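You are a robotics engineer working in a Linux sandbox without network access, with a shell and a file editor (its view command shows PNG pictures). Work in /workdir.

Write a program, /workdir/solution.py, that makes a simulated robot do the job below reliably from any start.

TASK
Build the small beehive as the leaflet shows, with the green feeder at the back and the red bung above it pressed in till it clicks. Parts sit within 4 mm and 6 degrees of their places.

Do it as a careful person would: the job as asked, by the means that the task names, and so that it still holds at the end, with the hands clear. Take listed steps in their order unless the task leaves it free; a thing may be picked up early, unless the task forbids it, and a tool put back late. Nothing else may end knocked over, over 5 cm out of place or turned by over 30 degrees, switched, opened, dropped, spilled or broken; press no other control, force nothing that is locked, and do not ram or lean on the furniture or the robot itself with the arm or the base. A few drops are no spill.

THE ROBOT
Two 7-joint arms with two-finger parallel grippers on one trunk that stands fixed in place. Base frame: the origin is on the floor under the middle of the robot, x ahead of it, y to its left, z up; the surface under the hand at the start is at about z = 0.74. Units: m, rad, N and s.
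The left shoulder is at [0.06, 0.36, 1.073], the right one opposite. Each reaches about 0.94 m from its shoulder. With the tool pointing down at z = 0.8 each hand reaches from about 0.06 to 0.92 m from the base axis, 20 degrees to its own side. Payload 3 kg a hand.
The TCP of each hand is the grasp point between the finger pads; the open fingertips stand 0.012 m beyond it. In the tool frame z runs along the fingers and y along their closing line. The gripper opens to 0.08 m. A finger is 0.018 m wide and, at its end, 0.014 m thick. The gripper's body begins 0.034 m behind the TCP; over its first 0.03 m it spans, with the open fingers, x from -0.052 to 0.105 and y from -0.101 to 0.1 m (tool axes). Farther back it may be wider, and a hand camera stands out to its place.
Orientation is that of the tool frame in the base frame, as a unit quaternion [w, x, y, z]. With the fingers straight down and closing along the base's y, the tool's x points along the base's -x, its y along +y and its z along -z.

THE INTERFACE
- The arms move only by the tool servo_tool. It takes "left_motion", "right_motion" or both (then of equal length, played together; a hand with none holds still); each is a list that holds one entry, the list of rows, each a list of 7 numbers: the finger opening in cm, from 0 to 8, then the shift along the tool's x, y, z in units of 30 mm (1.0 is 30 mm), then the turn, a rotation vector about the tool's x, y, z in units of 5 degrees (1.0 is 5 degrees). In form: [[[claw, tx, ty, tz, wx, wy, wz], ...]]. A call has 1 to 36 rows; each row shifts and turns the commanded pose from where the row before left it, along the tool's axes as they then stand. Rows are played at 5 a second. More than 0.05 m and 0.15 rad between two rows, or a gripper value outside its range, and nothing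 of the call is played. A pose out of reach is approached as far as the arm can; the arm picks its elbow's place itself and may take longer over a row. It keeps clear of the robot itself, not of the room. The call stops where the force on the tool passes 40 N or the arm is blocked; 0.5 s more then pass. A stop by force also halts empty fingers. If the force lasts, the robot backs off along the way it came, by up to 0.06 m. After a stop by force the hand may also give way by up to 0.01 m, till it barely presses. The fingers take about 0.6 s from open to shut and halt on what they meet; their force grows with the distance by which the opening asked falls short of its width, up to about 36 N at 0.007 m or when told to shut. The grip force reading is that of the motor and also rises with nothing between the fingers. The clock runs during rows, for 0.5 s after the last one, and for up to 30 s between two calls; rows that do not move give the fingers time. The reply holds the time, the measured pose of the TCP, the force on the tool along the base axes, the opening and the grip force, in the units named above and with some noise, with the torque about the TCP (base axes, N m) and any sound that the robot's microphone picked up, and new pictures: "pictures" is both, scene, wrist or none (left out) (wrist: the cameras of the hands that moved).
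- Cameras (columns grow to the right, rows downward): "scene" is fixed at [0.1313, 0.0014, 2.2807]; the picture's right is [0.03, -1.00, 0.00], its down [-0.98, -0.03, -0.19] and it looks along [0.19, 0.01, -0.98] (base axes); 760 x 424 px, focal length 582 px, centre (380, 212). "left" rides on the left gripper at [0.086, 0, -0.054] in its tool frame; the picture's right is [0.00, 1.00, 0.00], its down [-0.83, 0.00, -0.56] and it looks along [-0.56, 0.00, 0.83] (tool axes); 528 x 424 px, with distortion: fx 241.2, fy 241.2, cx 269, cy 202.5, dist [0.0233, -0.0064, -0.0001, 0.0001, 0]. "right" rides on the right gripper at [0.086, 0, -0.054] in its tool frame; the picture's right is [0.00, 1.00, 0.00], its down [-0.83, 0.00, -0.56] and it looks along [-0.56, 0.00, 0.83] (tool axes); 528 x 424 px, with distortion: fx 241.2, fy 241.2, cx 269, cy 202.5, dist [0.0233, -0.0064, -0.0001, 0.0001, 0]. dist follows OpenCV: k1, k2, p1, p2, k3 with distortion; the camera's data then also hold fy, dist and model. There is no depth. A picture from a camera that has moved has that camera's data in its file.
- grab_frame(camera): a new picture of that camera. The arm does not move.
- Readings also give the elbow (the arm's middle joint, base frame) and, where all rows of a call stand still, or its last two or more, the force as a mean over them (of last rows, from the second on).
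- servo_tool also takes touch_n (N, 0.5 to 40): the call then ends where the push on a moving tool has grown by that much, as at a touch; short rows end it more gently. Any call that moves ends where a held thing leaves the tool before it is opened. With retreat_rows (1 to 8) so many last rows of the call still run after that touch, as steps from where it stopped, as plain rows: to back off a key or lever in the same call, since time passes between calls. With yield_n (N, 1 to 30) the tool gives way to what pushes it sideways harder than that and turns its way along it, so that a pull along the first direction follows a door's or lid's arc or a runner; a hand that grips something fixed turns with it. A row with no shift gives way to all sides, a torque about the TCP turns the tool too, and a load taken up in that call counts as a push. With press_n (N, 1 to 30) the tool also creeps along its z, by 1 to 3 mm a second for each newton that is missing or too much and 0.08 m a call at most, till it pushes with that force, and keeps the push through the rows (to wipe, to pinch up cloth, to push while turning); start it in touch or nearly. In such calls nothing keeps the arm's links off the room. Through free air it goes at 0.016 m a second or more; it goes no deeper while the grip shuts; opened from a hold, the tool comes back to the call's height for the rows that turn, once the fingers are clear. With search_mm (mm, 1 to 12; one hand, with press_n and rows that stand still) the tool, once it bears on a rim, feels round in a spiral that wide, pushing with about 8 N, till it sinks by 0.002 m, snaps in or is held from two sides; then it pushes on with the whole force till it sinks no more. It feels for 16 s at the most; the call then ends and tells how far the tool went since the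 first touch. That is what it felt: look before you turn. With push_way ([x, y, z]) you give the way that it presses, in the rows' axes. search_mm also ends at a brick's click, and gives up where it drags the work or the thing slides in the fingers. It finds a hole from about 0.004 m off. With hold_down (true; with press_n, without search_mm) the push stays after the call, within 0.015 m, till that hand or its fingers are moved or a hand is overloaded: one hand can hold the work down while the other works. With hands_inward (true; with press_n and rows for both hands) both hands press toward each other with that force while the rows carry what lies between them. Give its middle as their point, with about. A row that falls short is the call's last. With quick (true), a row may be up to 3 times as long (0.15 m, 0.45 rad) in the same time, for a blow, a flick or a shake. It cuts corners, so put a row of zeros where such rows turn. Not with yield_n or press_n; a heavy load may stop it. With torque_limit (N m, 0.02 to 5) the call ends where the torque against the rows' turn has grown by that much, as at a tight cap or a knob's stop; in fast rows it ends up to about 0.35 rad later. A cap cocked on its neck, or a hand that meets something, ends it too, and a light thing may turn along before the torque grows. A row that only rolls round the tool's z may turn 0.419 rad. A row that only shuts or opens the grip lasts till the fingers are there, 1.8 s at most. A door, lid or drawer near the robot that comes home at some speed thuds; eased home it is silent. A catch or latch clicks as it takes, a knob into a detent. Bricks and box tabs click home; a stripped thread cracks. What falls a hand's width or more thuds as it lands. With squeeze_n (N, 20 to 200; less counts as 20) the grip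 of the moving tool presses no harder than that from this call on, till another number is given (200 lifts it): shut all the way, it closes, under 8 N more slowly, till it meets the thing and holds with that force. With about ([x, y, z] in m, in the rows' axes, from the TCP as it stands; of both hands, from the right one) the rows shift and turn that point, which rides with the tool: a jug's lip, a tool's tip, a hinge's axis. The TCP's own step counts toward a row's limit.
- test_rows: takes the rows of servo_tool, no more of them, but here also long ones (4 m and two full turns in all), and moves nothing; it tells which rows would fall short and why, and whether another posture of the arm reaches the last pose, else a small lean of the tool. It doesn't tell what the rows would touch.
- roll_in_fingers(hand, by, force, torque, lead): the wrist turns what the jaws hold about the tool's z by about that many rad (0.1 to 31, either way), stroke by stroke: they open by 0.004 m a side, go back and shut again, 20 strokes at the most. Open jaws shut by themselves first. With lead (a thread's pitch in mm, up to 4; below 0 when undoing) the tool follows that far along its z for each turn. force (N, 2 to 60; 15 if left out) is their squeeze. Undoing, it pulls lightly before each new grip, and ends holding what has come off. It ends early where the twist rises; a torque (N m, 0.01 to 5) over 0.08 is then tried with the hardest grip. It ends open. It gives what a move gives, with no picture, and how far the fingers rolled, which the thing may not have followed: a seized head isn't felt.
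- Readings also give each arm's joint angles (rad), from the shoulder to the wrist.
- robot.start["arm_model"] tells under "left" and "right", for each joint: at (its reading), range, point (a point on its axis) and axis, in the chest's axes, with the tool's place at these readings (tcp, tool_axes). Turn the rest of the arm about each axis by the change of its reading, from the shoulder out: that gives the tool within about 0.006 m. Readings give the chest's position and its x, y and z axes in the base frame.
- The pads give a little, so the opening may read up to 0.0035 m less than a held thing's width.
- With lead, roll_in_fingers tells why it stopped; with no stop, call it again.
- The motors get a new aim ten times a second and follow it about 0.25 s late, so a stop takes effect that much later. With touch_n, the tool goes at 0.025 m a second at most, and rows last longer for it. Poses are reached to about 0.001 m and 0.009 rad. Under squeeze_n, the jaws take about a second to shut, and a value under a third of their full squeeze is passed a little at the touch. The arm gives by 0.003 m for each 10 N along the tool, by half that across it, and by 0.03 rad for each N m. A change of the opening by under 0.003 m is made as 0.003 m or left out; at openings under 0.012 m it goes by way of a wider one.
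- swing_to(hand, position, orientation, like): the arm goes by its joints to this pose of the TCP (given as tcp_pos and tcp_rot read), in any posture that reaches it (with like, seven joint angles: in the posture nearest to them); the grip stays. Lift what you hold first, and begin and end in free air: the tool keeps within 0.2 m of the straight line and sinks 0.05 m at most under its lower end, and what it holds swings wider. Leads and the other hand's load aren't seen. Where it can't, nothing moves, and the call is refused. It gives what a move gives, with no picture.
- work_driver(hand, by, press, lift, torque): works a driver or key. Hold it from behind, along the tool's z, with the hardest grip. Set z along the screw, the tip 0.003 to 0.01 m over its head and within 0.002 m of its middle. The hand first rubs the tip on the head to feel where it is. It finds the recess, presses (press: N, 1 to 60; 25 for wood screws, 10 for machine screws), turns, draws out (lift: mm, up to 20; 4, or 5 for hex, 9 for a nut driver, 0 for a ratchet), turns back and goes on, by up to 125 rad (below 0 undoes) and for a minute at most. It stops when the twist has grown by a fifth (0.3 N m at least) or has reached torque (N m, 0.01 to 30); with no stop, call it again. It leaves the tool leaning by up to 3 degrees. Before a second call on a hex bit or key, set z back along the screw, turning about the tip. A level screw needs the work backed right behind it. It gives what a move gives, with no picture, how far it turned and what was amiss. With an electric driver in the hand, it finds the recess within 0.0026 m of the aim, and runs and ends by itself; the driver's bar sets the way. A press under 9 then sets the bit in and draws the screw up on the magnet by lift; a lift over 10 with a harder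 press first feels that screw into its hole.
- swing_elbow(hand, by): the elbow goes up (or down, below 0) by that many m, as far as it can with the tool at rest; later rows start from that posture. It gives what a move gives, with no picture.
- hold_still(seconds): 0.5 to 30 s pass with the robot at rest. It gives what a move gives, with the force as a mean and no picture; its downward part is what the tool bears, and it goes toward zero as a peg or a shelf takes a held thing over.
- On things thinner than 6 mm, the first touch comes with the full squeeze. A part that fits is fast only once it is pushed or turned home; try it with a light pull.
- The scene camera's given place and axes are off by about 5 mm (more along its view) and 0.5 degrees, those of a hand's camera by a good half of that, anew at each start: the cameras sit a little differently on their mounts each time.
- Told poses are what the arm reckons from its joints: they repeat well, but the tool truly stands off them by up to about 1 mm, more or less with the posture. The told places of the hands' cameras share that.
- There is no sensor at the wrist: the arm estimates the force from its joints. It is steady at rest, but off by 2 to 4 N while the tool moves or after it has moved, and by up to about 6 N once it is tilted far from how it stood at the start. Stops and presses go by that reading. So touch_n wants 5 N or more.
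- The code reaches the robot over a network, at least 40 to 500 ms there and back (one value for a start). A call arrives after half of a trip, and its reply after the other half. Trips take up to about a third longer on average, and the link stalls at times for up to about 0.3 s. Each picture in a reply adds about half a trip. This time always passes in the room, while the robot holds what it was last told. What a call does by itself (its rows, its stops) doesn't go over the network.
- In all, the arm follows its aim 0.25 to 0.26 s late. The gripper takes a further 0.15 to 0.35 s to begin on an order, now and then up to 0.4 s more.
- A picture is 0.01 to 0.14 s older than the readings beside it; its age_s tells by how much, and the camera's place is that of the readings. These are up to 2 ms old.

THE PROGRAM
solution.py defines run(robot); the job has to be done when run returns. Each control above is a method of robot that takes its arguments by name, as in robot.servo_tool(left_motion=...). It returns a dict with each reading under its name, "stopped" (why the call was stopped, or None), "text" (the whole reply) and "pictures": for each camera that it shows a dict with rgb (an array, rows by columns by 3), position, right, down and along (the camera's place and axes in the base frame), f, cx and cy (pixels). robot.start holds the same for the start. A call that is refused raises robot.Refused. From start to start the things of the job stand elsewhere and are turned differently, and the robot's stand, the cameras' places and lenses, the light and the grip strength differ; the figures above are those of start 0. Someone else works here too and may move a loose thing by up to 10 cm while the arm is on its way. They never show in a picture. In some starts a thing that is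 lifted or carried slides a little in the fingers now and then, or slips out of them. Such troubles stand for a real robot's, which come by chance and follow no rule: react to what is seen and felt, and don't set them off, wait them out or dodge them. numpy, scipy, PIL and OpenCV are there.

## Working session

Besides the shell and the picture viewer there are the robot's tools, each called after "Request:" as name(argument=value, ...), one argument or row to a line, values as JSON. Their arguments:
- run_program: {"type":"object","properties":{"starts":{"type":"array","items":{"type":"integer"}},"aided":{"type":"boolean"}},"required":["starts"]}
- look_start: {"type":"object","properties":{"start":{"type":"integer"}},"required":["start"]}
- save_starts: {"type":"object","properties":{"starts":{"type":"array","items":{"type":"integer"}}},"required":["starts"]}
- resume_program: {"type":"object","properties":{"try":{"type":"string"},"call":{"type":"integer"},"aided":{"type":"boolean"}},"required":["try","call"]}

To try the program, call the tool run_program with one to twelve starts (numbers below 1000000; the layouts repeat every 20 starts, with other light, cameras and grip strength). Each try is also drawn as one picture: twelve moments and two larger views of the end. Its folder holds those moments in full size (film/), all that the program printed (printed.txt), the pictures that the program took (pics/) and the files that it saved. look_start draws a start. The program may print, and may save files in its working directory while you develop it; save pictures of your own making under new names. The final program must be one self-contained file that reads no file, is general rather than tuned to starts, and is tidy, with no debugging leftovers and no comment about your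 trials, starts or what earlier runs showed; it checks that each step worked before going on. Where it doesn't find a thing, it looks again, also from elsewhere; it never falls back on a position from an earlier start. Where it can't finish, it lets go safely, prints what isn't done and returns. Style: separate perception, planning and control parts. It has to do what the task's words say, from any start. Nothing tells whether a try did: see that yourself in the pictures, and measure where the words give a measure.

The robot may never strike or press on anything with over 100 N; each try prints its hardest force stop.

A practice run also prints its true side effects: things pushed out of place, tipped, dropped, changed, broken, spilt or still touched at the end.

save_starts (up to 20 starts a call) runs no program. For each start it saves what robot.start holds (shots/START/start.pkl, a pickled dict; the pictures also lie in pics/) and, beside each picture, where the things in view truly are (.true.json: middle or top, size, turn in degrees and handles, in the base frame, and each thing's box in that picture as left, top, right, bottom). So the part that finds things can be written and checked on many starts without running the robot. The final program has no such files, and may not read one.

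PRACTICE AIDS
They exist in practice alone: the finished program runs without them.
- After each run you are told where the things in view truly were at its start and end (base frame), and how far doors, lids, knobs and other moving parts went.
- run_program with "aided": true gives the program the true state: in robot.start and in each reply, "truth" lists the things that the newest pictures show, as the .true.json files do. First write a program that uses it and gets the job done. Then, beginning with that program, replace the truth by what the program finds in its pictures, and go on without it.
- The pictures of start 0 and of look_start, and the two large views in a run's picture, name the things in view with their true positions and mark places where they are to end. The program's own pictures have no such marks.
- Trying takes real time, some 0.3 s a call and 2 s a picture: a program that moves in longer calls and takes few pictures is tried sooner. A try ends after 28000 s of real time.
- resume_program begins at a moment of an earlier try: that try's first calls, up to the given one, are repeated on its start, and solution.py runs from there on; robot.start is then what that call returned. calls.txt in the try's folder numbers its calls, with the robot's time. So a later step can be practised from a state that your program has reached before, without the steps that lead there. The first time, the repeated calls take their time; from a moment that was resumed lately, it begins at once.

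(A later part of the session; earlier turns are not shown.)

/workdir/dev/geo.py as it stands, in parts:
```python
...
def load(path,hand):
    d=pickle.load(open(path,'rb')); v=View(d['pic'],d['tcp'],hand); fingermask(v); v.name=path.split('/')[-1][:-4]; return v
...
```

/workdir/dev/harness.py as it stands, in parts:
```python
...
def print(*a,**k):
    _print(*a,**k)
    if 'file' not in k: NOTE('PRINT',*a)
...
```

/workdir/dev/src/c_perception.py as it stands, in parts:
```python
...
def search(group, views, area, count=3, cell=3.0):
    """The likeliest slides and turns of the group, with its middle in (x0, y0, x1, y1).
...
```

```bash
cd /workdir; cat dev/truth.py; cat runs/018_start12/log.txt | cut -c1-200
```

```text
"""summarise true events in aided runs: moves of things not held, and in-hand slides"""
import sys,pickle,numpy as np
from scipy.spatial.transform import Rotation as R
np.set_printoptions(precision=1,suppress=True,linewidth=200)
M={'floor':'hive floor','body':'hive body','feeder':'frame feeder','bung':'feed bung','roof':'hive roof'}
for run in sys.argv[1:]:
    H=pickle.load(open(run+'/hist.pkl','rb')); print(run); last={}; inh={}
    for n,name,r,held in H:
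        T=r.get('truth') or []
        hn=[M.get(x,x) for s,x in held]
        for t in T:
            if t['name']=='comb frame' : continue
            c=np.array(t['centre'])*1000; k=t['name']
            if k in last and k not in hn and not last[k][2] and (np.linalg.norm(c-last[k][0])>3): print('  ',n,k,'moved',c-last[k][0],round(t['yaw']-last[k][1],1),'since',last[k][3])
            last[k]=(c,t['yaw'],k in hn,n)
 34   65 discover [] 739.8 [array([-0.5,  1.2,  0.6, -0.1,  0. ,  0.2]), array([-0.6,  0.3, -1.8, -0. ,  0.2, -0.3])] 22s table [ 425. -510.] [1015.  705.]
 34   65 plan entrance block ('left', 1.9, array([ 0. ,  0. , 14.5]), 0) 0.4s
 37   92 locate entrance block True 0.8 [680.7 532.3 747.3] 53.1 0.1s
 44  103 held entrance block 0.91 [-0.3 -0.1  0.1  0.  -0.3 -0.2] 0.0s
 49  116 held entrance block 0.91 [-0.8 -0.1  0.   0.  -0.2 -0.1] 0.0s
 49  116 hive floor 0.8 [-0.6  0.5  0.3  0.   0.  -0.1] floor [695.5 112.7 767.3] 0.1s
 51  120   lowered entrance block [-0.1  0.4 -0.1 -0.2 -0.1  0.1] 0
 52  120 held entrance block 0.73 [0.7 0.1 0.8 0.1 3.3 0.4] 0.1s
 60  131 hive floor 0.79 [ 0.  -0.4 -0.1 -0.1 -0.1  0. ] entrance block [772.6 112.7 775.5] 0.3s
 60  131 landed entrance block 0.83 [-0.2 -0.2  0.7 -0.4 -0.3 -0.4] 0.6s
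 60  131 plan body ('left', 0.8, array([ 0., 94., 95.]), 0) 0.1s
 63  138 hive floor 0.74 [ 0.   0.8 -0.6  0.2 -0.1 -0.1] entrance block [772.3 112.7 774.6] 0.1s
 63  138 plan body ('left', 0.8, array([ 0., 94., 95.]), 0) 0.1s
 65  141 locate body True 0.71 [838.5 356.3 796.8] 102.1 2.3s
 72  154 held body 0.88 [ 0.6  0.1  0.2 -0.  -0.2 -0. ] 0.4s
 77  164 held body 0.86 [ 0.5  0.2  0.   0.1 -0.2  0. ] 0.4s
 79  169 locate floor True 0.71 [696.6 113.7 766.6] 90.2 0.1s
 81  172   lowered body [-0.7 -0.5 -0.3 -0.1  0.2  0.1] 0
 82  172 held body 0.94 [-0.1  0.2 -0.3  0.  -0.2 -0.2] 0.0s
 91  188 hive floor 0.74 [-0.4 -0.3  0.6 -0.2  0.   0. ] entrance block [772.6 112.5 775.5] 0.5s
 91  188 landed body 0.81 [-0.3  0.3 -0.1  0.  -0.   0. ] 3.2s
 91  188 plan feeder ('left', 3.7, array([ 0.,  0., 85.]), 0) 0.2s
 94  199 locate feeder True 0.69 [567.9 316.8 793. ] 8.7 2.2s
101  213 held feeder 0.9 [ 0.2 -0.3  3.2  0.   2.1 -0.1] 0.1s
106  223 held feeder 0.88 [-0.4  0.1  0.2 -0.3 -0.6  0.2] 0.2s
106  223 hive floor 0.72 [-0.2 -0.2  0.1 -0.   0.   0.1] entrance block [772.6 112.7 775.6] 0.4s
108  230   lowered feeder [  0.4  -0.7 -16.5  -0.1   0.1  -0.2] 16
109  230 held feeder 0.89 [ 0.3  0.1 -0.3  0.   0.2 -0. ] 0.0s
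116  239 hive floor 0.76 [ 0.2 -0.1 -0.2 -0.  -0.  -0.1] entrance block [772.7 112.8 775.5] 0.6s
116  239 landed feeder 0.81 [ 0.2  0.3 -0.2 -0.1 -0.1 -0. ] 1.1s
116  239 plan comb frame ('left', 3.7, array([ 0.,  0., 85.]), 0) 0.1s
119  248 locate comb frame True 0.75 [557.2 383.6 792.9] 8.7 2.4s
126  262 held comb frame 0.79 [ 0.  -0.1  0.3  0.  -0.3 -0.2] 0.1s
131  272 held comb frame 0.79 [-1.3  0.1 -0.1 -0.1 -0.3 -0. ] 0.2s
131  272 hive floor 0.73 [-0.1  0.2  0.2 -0.  -0.  -0.1] entrance block [772.4 112.6 775.8] 0.4s
133  279   lowered comb frame [ 0.4  0.5 -9.3  0.1 -0.2  0.1] 0
136  282 held comb frame 0.84 [-0.2  0.   0.   0.1 -0.3  0. ] 0.1s
136  282 hive floor 0.77 [ 0.2 -0.2 -0.1  0.   0.1  0. ] entrance block [772.6 112.7 775.6] 0.4s
138  286   lowered comb frame [-0.3  0.3 -0.2 -0.3 -0.2  0.1] 0
139  286 held comb frame 0.81 [ 0.  -0.1 -0.1  0.   0.1 -0.1] 0.1s
147  296 hive floor 0.74 [-0.2 -0.1 -0.1 -0.  -0.1 -0. ] entrance block [772.5 112.5 775.5] 0.7s
147  296 landed comb frame 0.82 [ 0.6 -0.4  0.3 -0.1  0.3  0. ] 0.9s
147  296 plan comb frame ('left', 2.0, array([ 0.,  0., 85.]), 0) 0.2s
149  302 locate comb frame True 0.81 [563.1 349.9 792.4] 8.8 1.8s
156  315 held comb frame 0.83 [ 0.1  0.1  0.2 -0.  -0.2  0.1] 0.1s
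161  325 held comb frame 0.88 [-0.9 -0.   0.  -0.4 -0.1 -0. ] 0.1s
161  325 hive floor 0.68 [ 0.   0.5 -0.1 -0.  -0.   0.1] entrance block [771.8 112.6 775.4] 0.4s
163  332   lowered comb frame [-1.2  0.3  0.5 -0.1 -0.  -0.2] 0
164  332 held comb frame 0.82 [ 0.   0.  -0.1 -0.  -0.   0.1] 0.1s
171  339 hive floor 0.73 [-0.1  0.1 -0.1  0.  -0.  -0. ] entrance block [771.6 112.5 775.2] 0.9s
171  339 landed comb frame 0.77 [-0.7 -0.3  0.4 -0.1  0.6  0. ] 0.9s
171  339 plan comb frame ('left', 7.4, array([-40. ,   0. ,  94.6]), 12) 0.1s
173  345 locate comb frame True 0.75 [574.4 282.6 792.5] 8.8 2.3s
180  358 held comb frame 0.79 [-0.2  0.  -0.3 -0.2 -0.3 -0.1] 0.1s
185  369 held comb frame 0.91 [-0.1  0.2  0.1 -0.4 -0.5  0.2] 0.0s
185  369 hive floor 0.67 [-0.3 -0.2  0.5 -0.1  0.1  0. ] entrance block [771.9 112.3 775.8] 0.5s
187  376   lowered comb frame [-0.2  0.3  0.4 -0.2  0.2 -0.1] 0
188  376 held comb frame 0.71 [-0.  -0.  -0.1  0.  -0.2  0. ] 0.1s
195  382 hive floor 0.74 [ 0.5 -0.5 -0.4  0.  -0.1  0.1] entrance block [772.4 112.9 775.5] 0.9s
195  382 landed comb frame 0.8 [ 1.2 -0.5  0.2 -0.3 -0.1  0.1] 0.8s
195  382 plan comb frame ('left', 6.3, array([-40. ,   0. ,  95.6]), 24) 0.2s
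197  388 locate comb frame True 0.86 [579.1 248.7 792.6] 8.8 1.5s
204  401 held comb frame 0.62 [-0.1 -0.  -0.2  0.  -0.3 -0. ] 0.1s
209  412 held comb frame 0.85 [-0.8 -0.  -0.5 -0.  -0.6 -0. ] 0.2s
209  412 hive floor 0.77 [-0.2  0.4  0.2  0.  -0.  -0. ] entrance block [772.  112.6 775.6] 0.5s
211  419   lowered comb frame [-3.7  0.2 -8.   0.2 -0.  -0. ] 9
212  419 held comb frame 0.62 [ 0.1  0.   0.2 -0.   0.4  0. ] 0.1s
218  424 hive floor 0.81 [-0.  -0.2  0.1 -0.  -0.  -0. ] entrance block [772.2 112.6 775.7] 0.9s
218  424 landed comb frame 0.85 [ 0.3 -0.9  0.2 -0.5  0.  -0. ] 0.8s
218  424 plan crown board ('left', 0.8, array([ 0. ,  0. , 19.5]), 0) 0.0s
220  430 hive floor 0.83 [ 0.5  0.2 -0.4  0.1  0.1  0.1] entrance block [772.  113.2 775.2] 0.6s
220  430 plan crown board ('left', 0.8, array([ 0. ,  0. , 19.5]), 0) 0.0s
224  441 locate crown board True 0.84 [ 503.6 -104.2  751.1] 6.5 0.7s
231  453 held crown board 0.88 [-0.4  0.2 -0.4 -0.3  0.  -0. ] 0.3s
236  464 held crown board 0.82 [ 0.  -0.2 -0.5  0.   0.1  0. ] 0.2s
238  468 locate floor True 0.61 [696.  113.  766.9] 90.2 0.4s
240  471   lowered crown board [-0.4 -0.1 -0.4 -0.3  0.2  0. ] 0
241  471 held crown board 0.8 [ 0.  -0.1 -0.3  0.3 -0.3 -0. ] 0.2s
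248  478 hive floor 0.88 [-0.1 -0.3  0.3  0.  -0.1 -0.1] entrance block [772.3 112.9 775.4] 0.8s
248  478 landed crown board 0.88 [ 0.3  0.6  0.1 -0.   0.3  0. ] 0.1s
248  478 plan bung ('right', 2.8, array([ 0. ,  0. , 20.5]), 0) 0.4s
251  486 locate bung True 0.9 [ 457.3 -257.6  749.4] -0.0 0.0s
258  496 held bung 0.79 [-0.4 -0.  -0.5 -0.  -0.1 -0. ] 0.0s
264  512 held bung 0.73 [-0.3 -0.3 -0.3 -0.  -0.1  0. ] 0.0s
264  512 hive floor 0.9 [0.7 0.5 0.5 0.  0.  0. ] entrance block [771.7 113.6 775.9] 0.4s
266  516   lowered bung [ 0.4 -0.2 -4.5  0.4  0.1 -0.3] 0
267  516 held bung 0.86 [ 0.1 -0.2 -0.  -0.  -0.1  0. ] 0.0s
274  525 hive floor 0.86 [ 0.4 -1.1 -0.   0.   0.  -0.1] bung [610.6 143.4 904.5] 0.8s
274  525 landed bung 0.92 [ 0.2 -0.1  5.1  0.7 -1.1  0.1] 0.1s
286  546   stop left None [0.6106, 0.1434, 0.9211] [-3.5, 3.9, 21.5] ['heard: snap']
291  555 hive floor 0.89 [-1.3  0.7 -0.3  0.  -0.   0. ] bung [609.9 142.3 899.1] 0.8s
291  555 landed bung 0.93 [ 0.5 -0.   0.1  0.2 -0.1 -0. ] 0.1s
291  555 plan queen cage ('right', 3.4, array([ 0.,  0., 55.]), 0) 0.4s
294  561 locate queen cage True 0.53 [ 496.6 -358.7  767.2] -0.0 0.1s
301  572 held queen cage 0.56 [-0.4  0.1 -0.4 -0.1 -0.2 -0. ] 0.0s
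307  587 held queen cage 0.56 [-0.3  0.2 -0.4 -0.2 -0.1  0. ] 0.0s
307  587 hive floor 0.82 [ 1.3 -0.5  0.1 -0.1 -0.1  0.1] bung [610.4 142.5 899. ] 0.6s
309  592   lowered queen cage [ 0.2 -0.3 -0.2  0.2  0.2 -0. ] 0
310  592 held queen cage 0.49 [-0.1 -0.2 -0.3 -0.   0.  -0. ] 0.0s
318  601 hive floor 0.83 [-0.7 -0.4 -0.2  0.   0.  -0.1] bung [611.  142.1 898.7] 1.0s
318  601 landed queen cage 0.74 [ 0.  -0.6 -0.3 -0.5 -0.8 -0.2] 0.9s
318  601 plan roof ('right', 1.4, array([ 0. ,  0. , 82.6]), 12) 0.0s
320  606 hive floor 0.83 [-0.6  1.4  0.2  0.1  0.1 -0. ] bung [609.9 142.  899.1] 0.4s
320  606 plan roof ('right', 1.4, array([ 0. ,  0. , 82.6]), 12) 0.0s
323  612 locate roof True 0.86 [ 697.4 -106.7  781. ] 176.7 1.2s
330  624 held roof 0.89 [-0.  -0.2 -0.3 -0.   0.2 -0.1] 0.2s
335  636 held roof 0.9 [-5.9  0.2  0.8 -0.   0.2 -0.1] 0.2s
336  636 locate floor True 0.53 [695.2 112.7 767.3] 90.1 0.4s
338  640   lowered roof [-1.9 -0.8 -2.9  0.1  0.3 -0.1] 0
339  640 held roof 0.89 [ 0.1  0.2 -0.1  0.  -2.1  0.1] 0.0s
342  643 held roof 0.88 [ 0.1 -0.1  0.3  0.   0.   0.1] 0.2s
343  643 locate floor True 0.55 [695.1 112.5 767.4] 90.1 0.4s
345  647   lowered roof [-1.6 -0.4 -3.1  0.1  0.   0.1] 0
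346  647 held roof 0.9 [ 0.1  0.2 -0.2  0.  -2.1 -0.1] 0.0s
349  650 held roof 0.89 [-0.1 -0.1  0.1  0.1 -0.1 -0.1] 0.0s
350  650 locate floor True 0.67 [695.3 112.6 767.9] 90.3 0.3s
352  654   lowered roof [-1.3  0.5 -3.5 -0.1 -0.  -0. ] 0
353  654 held roof 0.85 [ 0.1 -0.2 -0.   0.2 -2.1  0. ] 0.2s
356  657 held roof 0.85 [ 0.   0.1 -0.3 -0.1  0.  -0. ] 0.2s
357  657 locate floor True 0.67 [695.3 112.7 767.9] 90.3 0.4s
359  661   lowered roof [-1.6  0.  -3.1  0.2 -0.2  0. ] 0
360  661 held roof 0.86 [ 0.1  0.2  0.1 -0.1 -1.6  0. ] 0.2s
363  664 held roof 0.9 [-0.  -0.1 -0.2  0.1  0.1  0. ] 0.0s
364  664 locate floor True 0.66 [695.5 112.7 767.9] 90.3 0.3s
366  668   lowered roof [-1.3 -0.9 -5.  -0.2 -0.   0.1] 0
369  671 held roof 0.9 [ 0.1  0.2  0.4  0.1 -2.9 -0. ] 0.0s
370  671 locate floor True 0.57 [695.1 112.5 767.3] 90.1 0.4s
372  675   lowered roof [-1.  -0.  -2.5  0.   0.1  0.1] 0
373  675 held roof 0.9 [ 0.  -0.3 -0.   0.1 -1.6 -0. ] 0.0s
374  677 PRINT Trouble: the roof would not go into its seat.
385  700 locate floor True 0.57 [695.5 112.5 767.2] 90.2 1.0s
385  700 landed roof 0.83 [-0.7  2.4  0.8 -0.3  0.1  0.1] 8.6s
385  700 fallen roof True [675.3 111.6 924.4] 0 10.4s
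385  700 PRINT The hive is built.
387  721   swing [0.236, -0.817, -0.768, 2.574, -0.555, 1.271, -0.169] None
387  721 END real 920
```

View /workdir/runs/018_start12/film.png

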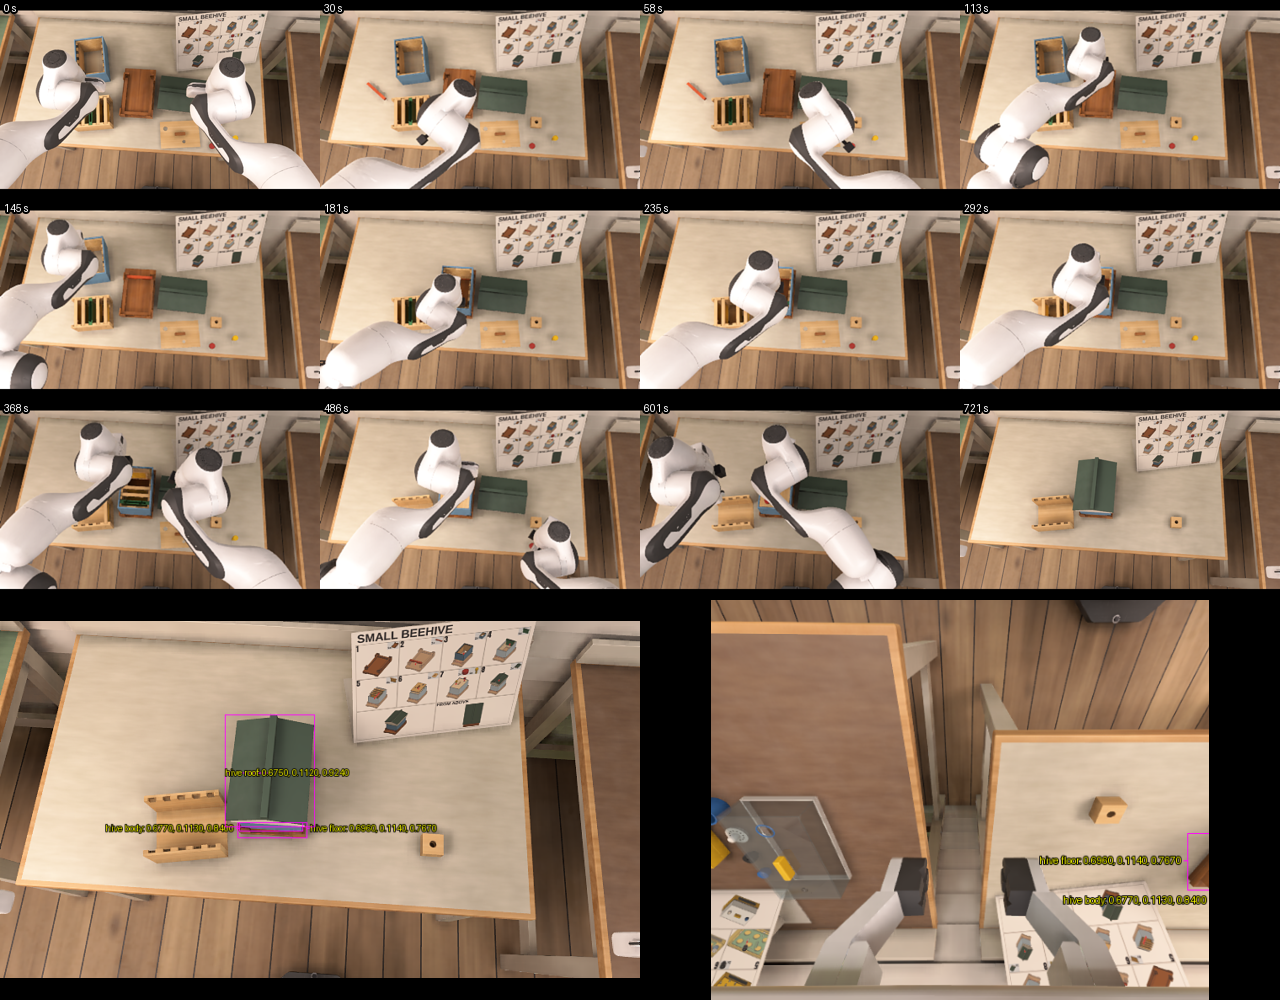

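```bash
cd /workdir; cat dev/t_own.py; cat dev/seq.py; python - <<'E'
import pickle
H=pickle.load(open('runs/018_start12/hist.pkl','rb'))
for n,name,r,held in H[314:322]:
    print(n,name,[(t['name'],t['centre'],t['yaw']) for t in r.get('truth') or []][:20])
print(H[317][2]['truth'][0])
E
```

```text
"""in-hand fit from nominal: own view only vs both; error against truth in tool axes"""
import sys; _a=sys.argv[1:]; __name__='x'
exec(open('/workdir/dev/dump.py').read())
M={'floor':'hive floor','body':'hive body','feeder':'frame feeder','bung':'feed bung','roof':'hive roof'}
exec(os.environ.get('SET',''));np.set_printoptions(precision=1); res={}
for run in _a:
    H={h[0]:h for h in pickle.load(open(run+'/hist.pkl','rb'))}; last=-99
    for f in sorted(glob.glob(run+'/d/*_held.pkl')):
        n=int(os.path.basename(f)[:3]); first=n-last>12; last=n
        if not first: continue
        w,V,t,d=rebuild(f); tool=d['tool']
        T=[x for k in (n-1,n) for x in H[k][2].get('truth',[]) if x['name']==M.get(t.name,t.name)]
        if not T: continue
        tr=min(T,key=lambda x:norm(np.array(x['centre'])*1000-t.middle)); c=np.array(tr['centre'])*1000
        if tr.get('tilt',0)>1: continue
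        g=min((gr for _,gr in t.handling.grips if abs(slant(gr)-slant(tool))<4),key=lambda gr:norm(offset(t.pose@gr,tool)*[1,1,.3,1,1,1 if t.shape.period else 0.3]),default=None)
        if g is None: continue
        out=[]
        for views in (V[:1],V):
            t.pose=tool@inv(g); s=w.measure_grip(t,tool,views); out+=[*((t.middle-c)@tool[:3,:3]),slant(t.pose),s]
        res.setdefault(t.name,[]).append(out)
for k,v in res.items():
    v=np.array(v); print(k,len(v),'own mean',v.mean(0)[:4],'sd',v.std(0)[:4],'max',abs(v).max(0)[:4],'sup %.2f'%v[:,4].min(),'| both sd',v.std(0)[5:9],'max',abs(v).max(0)[5:9])
"""seq.py run side first last names... : readings and truth per call"""
import sys,pickle,numpy as np
from scipy.spatial.transform import Rotation as R
np.set_printoptions(precision=1,suppress=True,linewidth=200)
run,side,a,b=sys.argv[1:5]
for n,name,r,held in pickle.load(open(run+'/hist.pkl','rb')):
    if not int(a)<=n<=int(b) or side+'_tcp_pos' not in r: continue
    T=[t for t in r.get('truth') or [] if t['name'] in sys.argv[5:]]
    print(n,np.array(r[side+'_tcp_pos'])*1000,np.array(r[side+'_contact_force']),round(r[side+'_gripper_width']*1000,1),*['%s y%d t%d'%((np.array(t['centre'])*1000).astype(int),t['yaw'],t.get('tilt',0)) for t in T])
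315 servo_tool [('hive floor', [0.696, 0.114, 0.767], 90.0), ('hive body', [0.678, 0.113, 0.84], 90.0), ('comb frame', [0.678, 0.112, 0.844], -90.0), ('comb frame', [0.712, 0.114, 0.844], -90.0), ('comb frame', [0.746, 0.113, 0.844], -90.0), ('frame feeder', [0.609, 0.112, 0.844], -90.0), ('crown board', [0.678, 0.112, 0.901], 90.0), ('queen cage', [0.696, 0.077, 0.882], 111.0), ('hive roof', [0.697, -0.106, 0.782], -3.0), ('feed bung', [0.61, 0.142, 0.899], 89.0), ('frame stand', [0.568, 0.316, 0.789], 9.0)]
316 grab_frame [('hive floor', [0.696, 0.114, 0.767], 90.0), ('hive body', [0.678, 0.113, 0.84], 90.0), ('comb frame', [0.678, 0.112, 0.844], -90.0), ('comb frame', [0.712, 0.114, 0.844], -90.0), ('comb frame', [0.746, 0.113, 0.844], -90.0), ('frame feeder', [0.609, 0.112, 0.844], -90.0), ('crown board', [0.678, 0.112, 0.901], 90.0), ('queen cage', [0.696, 0.077, 0.882], 111.0), ('hive roof', [0.697, -0.106, 0.782], -3.0), ('feed bung', [0.61, 0.142, 0.899], 89.0), ('frame stand', [0.568, 0.316, 0.789], 9.0)]
317 servo_tool [('hive floor', [0.696, 0.114, 0.767], 90.0), ('hive body', [0.678, 0.113, 0.84], 90.0), ('comb frame', [0.678, 0.112, 0.844], -90.0), ('comb frame', [0.712, 0.114, 0.844], -90.0), ('comb frame', [0.746, 0.113, 0.844], -90.0), ('frame feeder', [0.609, 0.112, 0.844], -90.0), ('crown board', [0.678, 0.112, 0.901], 90.0), ('queen cage', [0.696, 0.077, 0.882], 111.0), ('hive roof', [0.697, -0.106, 0.782], -3.0), ('feed bung', [0.61, 0.142, 0.899], 89.0), ('frame stand', [0.568, 0.316, 0.789], 9.0)]
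318 grab_frame [('hive floor', [0.696, 0.114, 0.767], 90.0), ('hive body', [0.678, 0.113, 0.84], 90.0), ('comb frame', [0.678, 0.112, 0.844], -90.0), ('comb frame', [0.712, 0.114, 0.844], -90.0), ('comb frame', [0.746, 0.113, 0.844], -90.0), ('frame feeder', [0.609, 0.112, 0.844], -90.0), ('crown board', [0.678, 0.112, 0.901], 90.0), ('queen cage', [0.696, 0.077, 0.882], 111.0), ('hive roof', [0.697, -0.106, 0.782], -3.0), ('feed bung', [0.61, 0.142, 0.899], 89.0), ('frame stand', [0.568, 0.316, 0.789], 9.0)]
319 servo_tool [('hive floor', [0.696, 0.114, 0.767], 90.0), ('hive body', [0.678, 0.113, 0.84], 90.0), ('comb frame', [0.678, 0.112, 0.844], -90.0), ('comb frame', [0.712, 0.114, 0.844], -90.0), ('comb frame', [0.746, 0.113, 0.844], -90.0), ('frame feeder', [0.609, 0.112, 0.844], -90.0), ('crown board', [0.678, 0.112, 0.901], 90.0), ('queen cage', [0.696, 0.077, 0.882], 111.0), ('hive roof', [0.697, -0.106, 0.782], -3.0), ('feed bung', [0.61, 0.142, 0.899], 89.0), ('frame stand', [0.568, 0.316, 0.789], 9.0)]
320 grab_frame [('hive floor', [0.696, 0.114, 0.767], 90.0), ('hive body', [0.678, 0.113, 0.84], 90.0), ('comb frame', [0.678, 0.112, 0.844], -90.0), ('comb frame', [0.712, 0.114, 0.844], -90.0), ('comb frame', [0.746, 0.113, 0.844], -90.0), ('frame feeder', [0.609, 0.112, 0.844], -90.0), ('crown board', [0.678, 0.112, 0.901], 90.0), ('queen cage', [0.696, 0.077, 0.882], 111.0), ('hive roof', [0.697, -0.106, 0.782], -3.0), ('feed bung', [0.61, 0.142, 0.899], 89.0), ('frame stand', [0.568, 0.316, 0.789], 9.0)]
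321 servo_tool [('hive floor', [0.696, 0.114, 0.767], 90.0), ('hive body', [0.678, 0.113, 0.84], 90.0), ('comb frame', [0.678, 0.112, 0.844], -90.0), ('comb frame', [0.712, 0.114, 0.844], -90.0), ('comb frame', [0.746, 0.113, 0.844], -90.0), ('frame feeder', [0.609, 0.112, 0.844], -90.0), ('crown board', [0.678, 0.112, 0.901], 90.0), ('queen cage', [0.696, 0.077, 0.882], 111.0), ('hive roof', [0.697, -0.106, 0.782], -3.0), ('feed bung', [0.61, 0.142, 0.899], 89.0), ('cage block', [0.57, -0.275, 0.755], -90.0), ('frame stand', [0.568, 0.316, 0.789], 9.0), ('leaflet', [0.965, -0.261, 0.873], -79.0)]
322 servo_tool [('hive floor', [0.696, 0.114, 0.767], 90.0), ('hive body', [0.678, 0.113, 0.84], 90.0), ('comb frame', [0.678, 0.112, 0.844], -90.0), ('comb frame', [0.712, 0.114, 0.844], -90.0), ('comb frame', [0.746, 0.113, 0.844], -90.0), ('frame feeder', [0.609, 0.112, 0.844], -90.0), ('crown board', [0.678, 0.112, 0.901], 90.0), ('queen cage', [0.696, 0.077, 0.882], 111.0), ('hive roof', [0.697, -0.106, 0.782], -3.0), ('feed bung', [0.61, 0.142, 0.899], 89.0), ('cage block', [0.57, -0.275, 0.755], -90.0), ('frame stand', [0.568, 0.316, 0.789], 9.0), ('leaflet', [0.965, -0.261, 0.873], -79.0)]
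{'name': 'hive floor', 'centre': [0.696, 0.114, 0.767], 'size': [0.16, 0.255, 0.055], 'yaw': 90.0, 'tilt': 0, 'foot_top_z': [0.74, 0.795]}
```

```bash
cd /workdir; cat > dev/grade.py <<'E'
"""grade.py runs... : last known true pose of each part against its seat (floor frame), and anomalies of the log"""
import sys,pickle,re,numpy as np
np.set_printoptions(precision=1,suppress=True,linewidth=200)
SEAT={'entrance block':[(0,-76.5,776)],'hive body':[(0,17.5,840)],'frame feeder':[(0,85.5,844)],'comb frame':[(0,17.5+34*k,844) for k in(1,0,-1,-2)],
 'crown board':[(0,17.5,901)],'feed bung':[(30,85.7,899.4)],'queen cage':[(-36,.4,882)],'hive roof':[(0,17.5,924)]}
for run in sys.argv[1:]:
    H=pickle.load(open(run+'/hist.pkl','rb')); last={}; fl=None; f0=None
    for n,name,r,held in H:
        T=r.get('truth') or []
        for t in T:
            if t['name']=='hive floor': fl=t; f0=f0 or t
        for t in T:
            if t['name'] in SEAT and fl:
                a=np.radians(fl['yaw']); c=(np.array(t['centre'])-[*fl['centre'][:2],0])*1000
                c=np.array([c[0]*np.cos(a)+c[1]*np.sin(a),-c[0]*np.sin(a)+c[1]*np.cos(a),c[2]])
                S=np.array(SEAT[t['name']]); k=np.linalg.norm(S-c,axis=1).argmin(); e=c-S[k]
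                if t['name']=='comb frame' and np.linalg.norm(e)>17: continue
                last[t['name'],k]=(e,0 if t['name'] in('feed bung','queen cage') else (t['yaw']-fl['yaw']+90)%180-90,t.get('tilt',0))
    out=[]
    for nm,S in SEAT.items():
        for k in range(len(S)):
            v=last.get((nm,k))
            out.append('NONE' if v is None else '%.1f'%np.linalg.norm(v[0])+('(%s y%d t%d)'%v if np.linalg.norm(v[0])>2.6 or abs(v[1])>2 or v[2]>2 else ''))
    print(run,' '.join(out),'floor moved',(np.array(fl['centre'])-f0['centre'])[:2]*1000 if fl else None)
    L=open(run+'/log.txt').read().splitlines(); low={}
    prev=None
    for l in L:
        m=re.match(r'\s*(\d+)\s+\d+\s+lowered (\D+) \[',l)
        if m: low.setdefault(cur,[]).append(m[1])
        if ' plan ' in l: cur=l.split('(')[0].split(None,3)[3]+'@'+l.split()[0]
        if re.search('PRINT Tr|PRINT St|short|stop|Error',l) and 'snap' not in l: print('    ',l[:190])
    print('     retries:',{k:len(v) for k,v in low.items() if len(v)>1})
E
python dev/grade.py runs/018_start*
```

```text
runs/018_start0 1.1 1.8 2.6 2.5 1.8 1.9 2.1 2.8([-0.8 -2.5 -1. ] y0 t0) 3.3([-1.9 -2.7  0.6] y0 t1) 2.2 3.6([-0.7 -3.5  0. ] y0 t0) floor moved [0. 0.]
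     253  504 PRINT Trouble: could not take the bung: the fingers closed to 0 mm.
     retries: {'comb frame @133': 2}
runs/018_start1 1.1 1.1 1.1 1.1 1.1 0.5 1.1 2.1 1.1 1.2 1.1 floor moved [0. 0.]
     222  429   stop left stopped in row 4 (left hand): the held thing left the tool [0.4178, -0.1091, 0.8236] [-1.2, 0.1, 0.4] []
     222  429 PRINT Trouble: the crown board slipped out of the fingers.
     304  592 PRINT Trouble: the queen cage is not where it was.
     retries: {}
runs/018_start10 0.7 0.9 1.1 0.6 0.5 0.6 1.6 1.3 1.2 1.3 1.7 floor moved [ 0. -1.]
     retries: {}
runs/018_start11 1.3 0.4 0.4 0.7 0.6 0.4 0.2 1.1 0.6 0.4 0.6 floor moved [0. 0.]
     retries: {'body @61': 2, 'comb frame @167': 2}
runs/018_start12 1.1 1.8 2.5 1.1 2.1 0.5 1.1 2.3 2.1 2.1 4.0([-2.   3.5  0. ] y0 t0) floor moved [0. 0.]
     374  677 PRINT Trouble: the roof would not go into its seat.
     retries: {'comb frame @116': 2, 'roof @320': 6}
runs/018_start17 0.5 1.8 2.5 1.1 2.1 1.8 2.5 2.1 2.0 2.4 1.8 floor moved [0. 0.]
     retries: {'comb frame @184': 6, 'crown board @234': 2}
runs/018_start2 0.6 0.8 0.6 1.0 0.8 1.5 1.3 2.0 1.1 1.7 0.8 floor moved [0. 0.]
     120  234   stop left stopped in row 7 (left hand): the held thing left the tool [0.4954, 0.4154, 0.8604] [-0.3, 0.8, -2.2] []
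     120  234 PRINT Trouble: the comb frame slipped out of the fingers.
     211  413   stop left stopped in row 7 (left hand): the held thing left the tool [0.4717, 0.2793, 0.8602] [-0.2, 0.1, -0.3] []
     211  413 PRINT Trouble: the comb frame slipped out of the fingers.
     retries: {}
runs/018_start3 0.6 1.5 1.6 1.5 1.5 1.5 1.7 1.9 1.9 2.0 2.5 floor moved [0. 0.]
      90  206 PRINT Trouble: could not take the body: the hand met something on its way.
     374  798   short time: 797.6
     374  798 PRINT Trouble: the left arm could not reach its goal.
     retries: {'entrance block @47': 2, 'comb frame @199': 2}
runs/018_start4 0.8 0.6 0.6 0.6 0.8 0.8 0.9 1.3 1.1 2.1 0.6 floor moved [0. 0.]
     retries: {'entrance block @47': 2}
runs/018_start5 0.4 0.5 0.7 0.2 0.5 0.7 1.0 1.3 0.5 0.9 1.4 floor moved [0. 0.]
     retries: {}
runs/018_start6 1.6 0.8 0.4 2.3 0.8 1.6 0.6 1.3 1.2 1.7 0.8 floor moved [1. 0.]
     179  390   stop left stopped in row 5 (left hand): the held thing left the tool [0.5067, 0.2756, 0.8985] [-0.7, 1.2, -2.2] []
     179  390 PRINT Trouble: the comb frame slipped out of the fingers.
     retries: {'entrance block @32': 2, 'comb frame @139': 2}
runs/018_start8 0.8 0.6 2.1 0.5 0.6 0.6 0.6 1.8 1.3 2.1 0.6 floor moved [1. 0.]
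      75  159 PRINT Trouble: could not take the body: the hand met something on its way.
     retries: {'entrance block @33': 2, 'comb frame @240': 3}
```

```bash
cd /workdir; show(){ echo "== $1"; awk -v a=$2 -v b=$3 '$1>=a && $1<=b' runs/018_start$1/log.txt | cut -c1-170; }; show 17 184 250; show 3 34 100; show 3 360 412; show 8 33 80; show 8 240 275
```

```text
== 17
184  361 hive floor 0.73 [ 0.3 -0.1 -0.1  0.1 -0.   0. ] entrance block [723.8 135.3 775.3] 0.9s
184  361 landed comb frame 0.84 [ 0.5 -0.5  0.3 -0.1  0.  -0.1] 1.0s
184  361 plan comb frame ('left', 6.9, array([-40. ,   0. ,  95.6]), 24) 0.2s
186  368 locate comb frame True 0.83 [531.3 284.5 793.1] 11.0 1.5s
193  380 held comb frame 0.62 [-0.1  0.  -0.2  0.  -0.5 -0. ] 0.1s
198  392 held comb frame 0.82 [-2.7 -0.2  3.5  0.4  1.2 -0.1] 0.1s
198  392 hive floor 0.74 [-0.2  0.2  0.3  0.  -0.  -0.1] entrance block [723.6 134.8 775.6] 0.5s
200  399   lowered comb frame [ -7.4  -0.  -16.   -0.    0.   -0.1] 6
203  402 held comb frame 0.77 [ 0.1  0.  -0.7 -0.2  0.4  0. ] 0.1s
203  402 hive floor 0.85 [-0.1  0.1  0.1  0.  -0.   0. ] entrance block [723.6 134.8 775.6] 0.5s
205  405   lowered comb frame [ -8.    0.4 -15.6  -0.4  -0.3   0.1] 7
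208  408 held comb frame 0.67 [ 0.  -0.1 -1.   0.4  0.5 -0.1] 0.1s
208  408 hive floor 0.85 [-0.   0.2  0.1  0.   0.  -0. ] entrance block [723.4 134.7 775.7] 0.6s
210  412   lowered comb frame [ -8.    0.8 -16.5  -0.1   0.2  -0.1] 8
213  415 held comb frame 0.76 [ 0.1  0.  -1.  -0.1 -2.3  0. ] 0.1s
213  415 hive floor 0.83 [-0.1 -0.2  0.   0.  -0.   0. ] entrance block [723.6 134.7 775.7] 0.5s
215  418   lowered comb frame [ -8.    0.1 -16.7   0.1  -0.2   0.4] 9
218  421 held comb frame 0.86 [ 0.3  0.1  0.9 -0.3  1.   0.1] 0.2s
218  421 hive floor 0.86 [-0.1 -0.1 -0.1 -0.  -0.  -0. ] entrance block [723.7 134.5 775.6] 0.5s
220  425   lowered comb frame [ -7.9  -0.1 -16.3  -0.3   0.3  -0.1] 8
223  427 held comb frame 0.75 [ 0.5  0.  -0.6 -0.1  0.5  0. ] 0.1s
223  427 hive floor 0.83 [ 0.1 -0.  -0.   0.  -0.   0. ] entrance block [723.7 134.7 775.5] 0.5s
225  431   lowered comb frame [-4.1 -0.5 -7.2 -0.  -0.3 -0. ] 8
226  431 held comb frame 0.62 [ 0.3 -0.   0.5  0.   1.1 -0. ] 0.1s
232  437 hive floor 0.8 [ 0.7 -0.2 -0.1 -0.   0.1  0.1] entrance block [723.9 135.5 775.5] 1.0s
232  437 landed comb frame 0.86 [ 1.2 -0.3  0.1 -0.2 -0.3  0.1] 0.9s
232  437 plan crown board ('left', 0.5, array([ 0. ,  0. , 19.5]), 0) 0.1s
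234  444 hive floor 0.82 [ 1.6 -1.6 -0.2 -0.2 -0.   0. ] entrance block [725.4 137.2 775.6] 0.7s
234  444 plan crown board ('left', 0.5, array([ 0. ,  0. , 19.5]), 0) 0.0s
238  455 locate crown board True 0.86 [472.6 -59.1 751.5] -4.3 0.6s
245  467 held crown board 0.8 [ 0.5 -0.2 -0.2  0.2  0.1 -0.1] 0.3s
250  478 held crown board 0.79 [ 0.5  0.5 -0.4  0.1  0.   0. ] 0.2s
== 3
 34   74 discover [] 739.34 [array([-0.2, -0.7,  2. ,  0.2, -0. ,  0.1]), array([ 3.4, -0.5,  2.4,  0.1,  0. ,  0.1])] 24s table [ 275. -555.] [960. 655.]
 34   74 plan entrance block None 0.4s
 34   74 room entrance block ('body', 'left', array([64.5,  0. , 95. ]), 0, array([  2. , -39.9,  -0. ,  -0. ,   0. ,   0. ])) 0.6s
 34   74 room entrance block ('body', 'left', array([64.5,  0. , 95. ]), 0, array([  2. , -39.9,  -0. ,  -0. ,   0. ,   0. ])) 0.6s
 36  104 locate body True 0.78 [649.8 293.3 796.6] 87.1 2.3s
 43  118 held body 0.68 [-0.3  0.5 -0.7 -0.1  0.1  0.1] 0.4s
 47  126 plan entrance block ('left', 1.9, array([ 0. ,  0. , 14.5]), 0) 0.3s
 51  132 locate entrance block True 0.8 [533.8 448.6 747.2] 12.6 0.2s
 58  144 held entrance block 0.91 [ 0.1  0.2 -0.5  0.2 -0.   0.1] 0.0s
 63  158 held entrance block 0.88 [ 1.1  0.2 -0.1  0.1  0.1  0.2] 0.1s
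 63  158 hive floor 0.86 [ 0.4  0.6  1.   0.  -0.1  0. ] floor [530.8  44.8 767.6] 0.1s
 65  162   lowered entrance block [ -0.3   0.4 -14.1   0.2  -0.2   0.1] 0
 68  165 held entrance block 0.91 [-0.   0.  -0.3  0.1  0.1 -0.1] 0.0s
 68  165 hive floor 0.83 [ 0.2 -0.1  0.1  0.   0.  -0. ] floor [530.7  44.6 767.7] 0.1s
 70  169   lowered entrance block [-0.   0.3  0.6  0.1  0.2  0. ] 0
 71  169 held entrance block 0.81 [ 0.1  0.1 -0.2 -0.   0.1  0.1] 0.2s
 79  182 hive floor 0.85 [-0.1  0.  -0.4 -0.  -0.   0. ] entrance block [454.5  45.6 775.5] 0.3s
 79  182 landed entrance block 0.86 [ 0.1  0.5  0.5 -0.  -0.   0.1] 0.6s
 79  182 plan body ('left', 0.2, array([64.5,  0. , 95. ]), 0) 0.1s
 81  187 hive floor 0.79 [-0.7  0.5 -0.4 -0.2 -0.  -0.1] entrance block [455.   46.6 775.4] 0.1s
 81  187 plan body ('left', 0.2, array([64.5,  0. , 95. ]), 0) 0.1s
 83  190 locate body True 0.76 [690.4 294.2 796.4] 87.1 2.3s
 90  206 PRINT Trouble: could not take the body: the hand met something on its way.
 97  223 landed body 0.31 [ 215.2 -216.4   32.    -1.2   88.7   -2. ] 7.8s
 97  223 fallen body False [690.4 294.2 796.4] 0 9.6s
== 3
364  781 held queen cage 0.63 [-0.5  0.2 -0.5 -0.  -0.  -0. ] 0.0s
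364  781 hive floor 0.91 [ 0.1 -0.5 -0.5 -0.   0.  -0.1] bung [615.9  13.  898.3] 0.5s
366  786   lowered queen cage [-0.4 -0.9 -0.6  0.2  0.3 -0.1] 0
367  786 held queen cage 0.67 [-0.2  0.2 -0.2 -0.  -0.   0. ] 0.0s
374  798   short time: 797.6
374  798 PRINT Trouble: the left arm could not reach its goal.
381  816 locate floor True 0.81 [531.1  45.5 767.7] -90.9 1.2s
381  816 landed queen cage 0.77 [ 1.7 -0.9  0.  -0.8 -2.   0.1] 5.1s
381  816 fallen queen cage True [533.3  81.4 882.4] 2 6.9s
381  816 plan roof ('right', 0.4, array([ 0.,  0., 81.]), 0) 0.0s
384  834 hive floor 0.86 [ 0.8  0.4 -0.9  0.1 -0.  -0.1] bung [616.4  13.1 898.2] 0.5s
384  834 plan roof ('right', 0.4, array([ 0.,  0., 81.]), 0) 0.0s
387  839 locate roof True 0.92 [ 597.5 -191.2  780.9] 166.2 1.6s
394  854 held roof 0.9 [-0.1  0.3 -0.1 -0.3  0.2  0.1] 0.0s
399  866 held roof 0.89 [-0.1 -0.2  0.1 -0.2  0.1  0.1] 0.0s
401  870 locate floor True 0.57 [530.5  45.  766.8] -90.9 0.4s
403  874   lowered roof [-0.1 -0.3 -0.6 -0.1  0.1 -0.1] 0
404  874 held roof 0.91 [-0.1  0.1 -0.3  0.1 -0.   0. ] 0.0s
410  880 hive floor 0.89 [ 0.1 -0.5  0.3 -0.1  0.   0. ] bung [616.4  13.1 898.4] 0.8s
410  880 landed roof 0.94 [-0.3  0.9  0.1 -0.  -0.1  0. ] 0.2s
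410  880 PRINT The hive is built.
412  889 END real 1107
== 8
 33   63 discover [] 739.91 [array([ 1.7,  4.2,  0.8,  0. , -0.1,  0.2]), array([ 2.5,  0.1,  3.2, -0.1, -0.1, -0. ])] 22s table [ 275. -460.] [960. 755.]
 33   63 plan entrance block ('left', 3.9, array([26. ,  0. , 14.5]), 0) 0.4s
 36   90 locate entrance block True 0.91 [366.6 516.3 747.8] 20.7 0.1s
 43  101 held entrance block 0.85 [ 0.   0.1  0.1 -0.  -0.  -0. ] 0.1s
 48  113 held entrance block 0.88 [ 0.   0.2  0.2 -0.   0.   0.1] 0.1s
 48  113 hive floor 0.91 [ 0.9  0.4  0.4  0.  -0.2 -0. ] floor [493.3 138.5 767.8] 0.0s
 50  117   lowered entrance block [  0.2  -0.  -14.3  -0.3   0.1  -0.4] 0
 53  120 held entrance block 0.88 [-0.   0.2 -0.1 -0.   0.1  0.1] 0.1s
 53  120 hive floor 0.82 [-0.4  0.4  0.   0.1  0.   0. ] floor [493.6 138.9 767.8] 0.1s
 55  124   lowered entrance block [-0.1  0.4 -0.2  0.  -0.1  0.1] 0
 56  124 held entrance block 0.75 [-2.5 -0.1  0.6  0.   1.  -0.1] 0.1s
 64  135 hive floor 0.83 [-0.2 -0.1 -0.  -0.   0.   0.1] entrance block [417.3 136.7 775.7] 0.3s
 64  135 landed entrance block 0.63 [-2.2  0.4  1.4 -0.  -0.8 -0.3] 0.7s
 64  135 plan body ('left', 0.1, array([64.5,  0. , 95. ]), 0) 0.1s
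 67  143 hive floor 0.84 [-0.2  0.6 -0.5 -0.2 -0.  -0.1] entrance block [417.6 137.3 775.5] 0.1s
 67  143 plan body ('left', 0.1, array([64.5,  0. , 95. ]), 0) 0.1s
 69  146 locate body True 0.77 [675.7 358.9 796.8] 48.1 1.9s
 75  159 PRINT Trouble: could not take the body: the hand met something on its way.
== 8
240  506 hive floor 0.77 [-0.4 -0.1  0.  -0.   0.1  0.1] entrance block [416.7 136.8 775.7] 0.9s
240  506 landed comb frame 0.82 [ 0.8  1.6  0.2  0.9 -0.4  0.2] 0.9s
240  506 plan comb frame ('left', 2.7, array([ 0. ,  0. , 86.6]), 12) 0.2s
243  516 locate comb frame True 0.77 [370.2 408.1 792.9] 176.4 1.6s
250  528 held comb frame 0.89 [-0.3  0.1  0.9 -0.2 -0.   0.1] 0.1s
255  539 held comb frame 0.89 [ 2.1  0.   0.9 -0.1  8.4  0.1] 0.1s
255  539 hive floor 0.85 [ 0.4  0.  -0.3 -0.  -0.1 -0.2] entrance block [416.7 136.7 775.5] 0.5s
257  541 held comb frame 0.85 [-2.4  0.1 -0.4  0.1 -2.5 -0.2] 0.1s
257  541 hive floor 0.86 [0.2 0.1 0.2 0.  0.  0. ] entrance block [416.9 136.5 775.6] 0.5s
258  545   lowered comb frame [  6.2   0.1 -67.6  -0.1  -1.4  -0.1] 15
261  547 held comb frame 0.8 [ 1.3 -0.1 -0.   0.  -0.9 -0. ] 0.2s
261  547 hive floor 0.84 [-0.  -0.3 -0.1 -0.  -0.  -0.1] entrance block [416.6 136.6 775.6] 0.6s
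262  549   lowered comb frame [  9.5   0.7 -67.7   0.3  -0.6  -0.2] 15
265  552 held comb frame 0.89 [-0.4  0.3 -0.8 -0.5 -8.3  0.4] 0.1s
265  552 hive floor 0.82 [ 0.2  0.2 -0.  -0.  -0.   0. ] entrance block [416.8 136.4 775.6] 0.6s
267  554 held comb frame 0.84 [-0.   0.1  0.1  0.   0.1 -0.1] 0.1s
267  554 hive floor 0.83 [-0.8 -0.1 -0.1  0.   0.3  0.2] entrance block [416.7 136.7 775.5] 0.5s
269  559   lowered comb frame [  5.   -0.2 -15.9  -0.2  -0.   -0.3] 17
270  559 held comb frame 0.89 [ 0.3 -0.2 -0.3  0.2  0.3 -0.2] 0.0s
```

```bash
cd /workdir; python dev/truth.py runs/018_start{0,1,3,8} | grep -v "\[[ -]*[0-9]\.[ ]*[ -]*[0-9]\.[ ]*[ -]*[0-9]\.\]"; python dev/seq.py runs/018_start12 right 328 346 "hive roof" "hive body"
```

```text
runs/018_start0
   247 feed bung moved [ -3. -75.   0.] 5.0 since 246
runs/018_start1
runs/018_start3
   44 hive body moved [40.  0.  0.] 0.0 since 43
   86 hive body moved [83.  6.  0.] 2.0 since 85
runs/018_start8
   72 hive body moved [-73.  18.   0.] 2.0 since 71
328 [ 696.5 -107.2  821.6] [0.4 0.3 0.1] 15.7 [678 113 840] y90 t0 [ 696 -106  782] y-3 t0
329 [ 696.5 -107.3  821.6] [0.1 0.1 0. ] 15.7 [678 113 840] y90 t0 [ 696 -106  782] y-3 t0
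331 [ 696.8 -107.3  846.9] [-1.6  0.8 -3.6] 15.7 [678 113 840] y90 t0 [ 697 -106  807] y-3 t0
332 [ 696.7 -108.1 1013.1] [ 0.1  1.2 -3.8] 15.7 [678 113 840] y90 t0 [ 697 -107  973] y-3 t0
333 [ 675.9  111.9 1014.5] [-0.1  0.  -3.4] 15.7 [678 113 840] y90 t0 [677 112 974] y-89 t0
334 [677.4 111.5 995.7] [ 0.1 -0.3 -2.3] 15.7 [678 113 840] y90 t0 [678 112 956] y-90 t0
337 [671.3 112.3 983.3] [-1.1 -0.8 -0.4] 15.7 [678 113 840] y90 t0 [672 112 943] y-90 t0
338 [672.6 111.4 967.3] [ 0.5  0.  -1.7] 15.7 [677 113 840] y90 t0 [674 112 927] y-90 t2
340 [672.7 111.6 993.8] [-0.1  0.  -2.5] 15.7 [677 113 840] y90 t0 [675 112 954] y-90 t2
341 [671.7 112.5 992.9] [ 1.   0.8 -2.8] 15.7 [677 113 840] y90 t0 [672 113 953] y-90 t0
344 [671.1 112.3 983.3] [ 1.1 -0.7 -3.2] 15.7 [677 113 840] y90 t0 [672 112 943] y-90 t0
345 [672.5 111.7 967.6] [ 1.8 -0.5 -2.4] 15.7 [677 113 840] y90 t0 [674 112 928] y-90 t2
```

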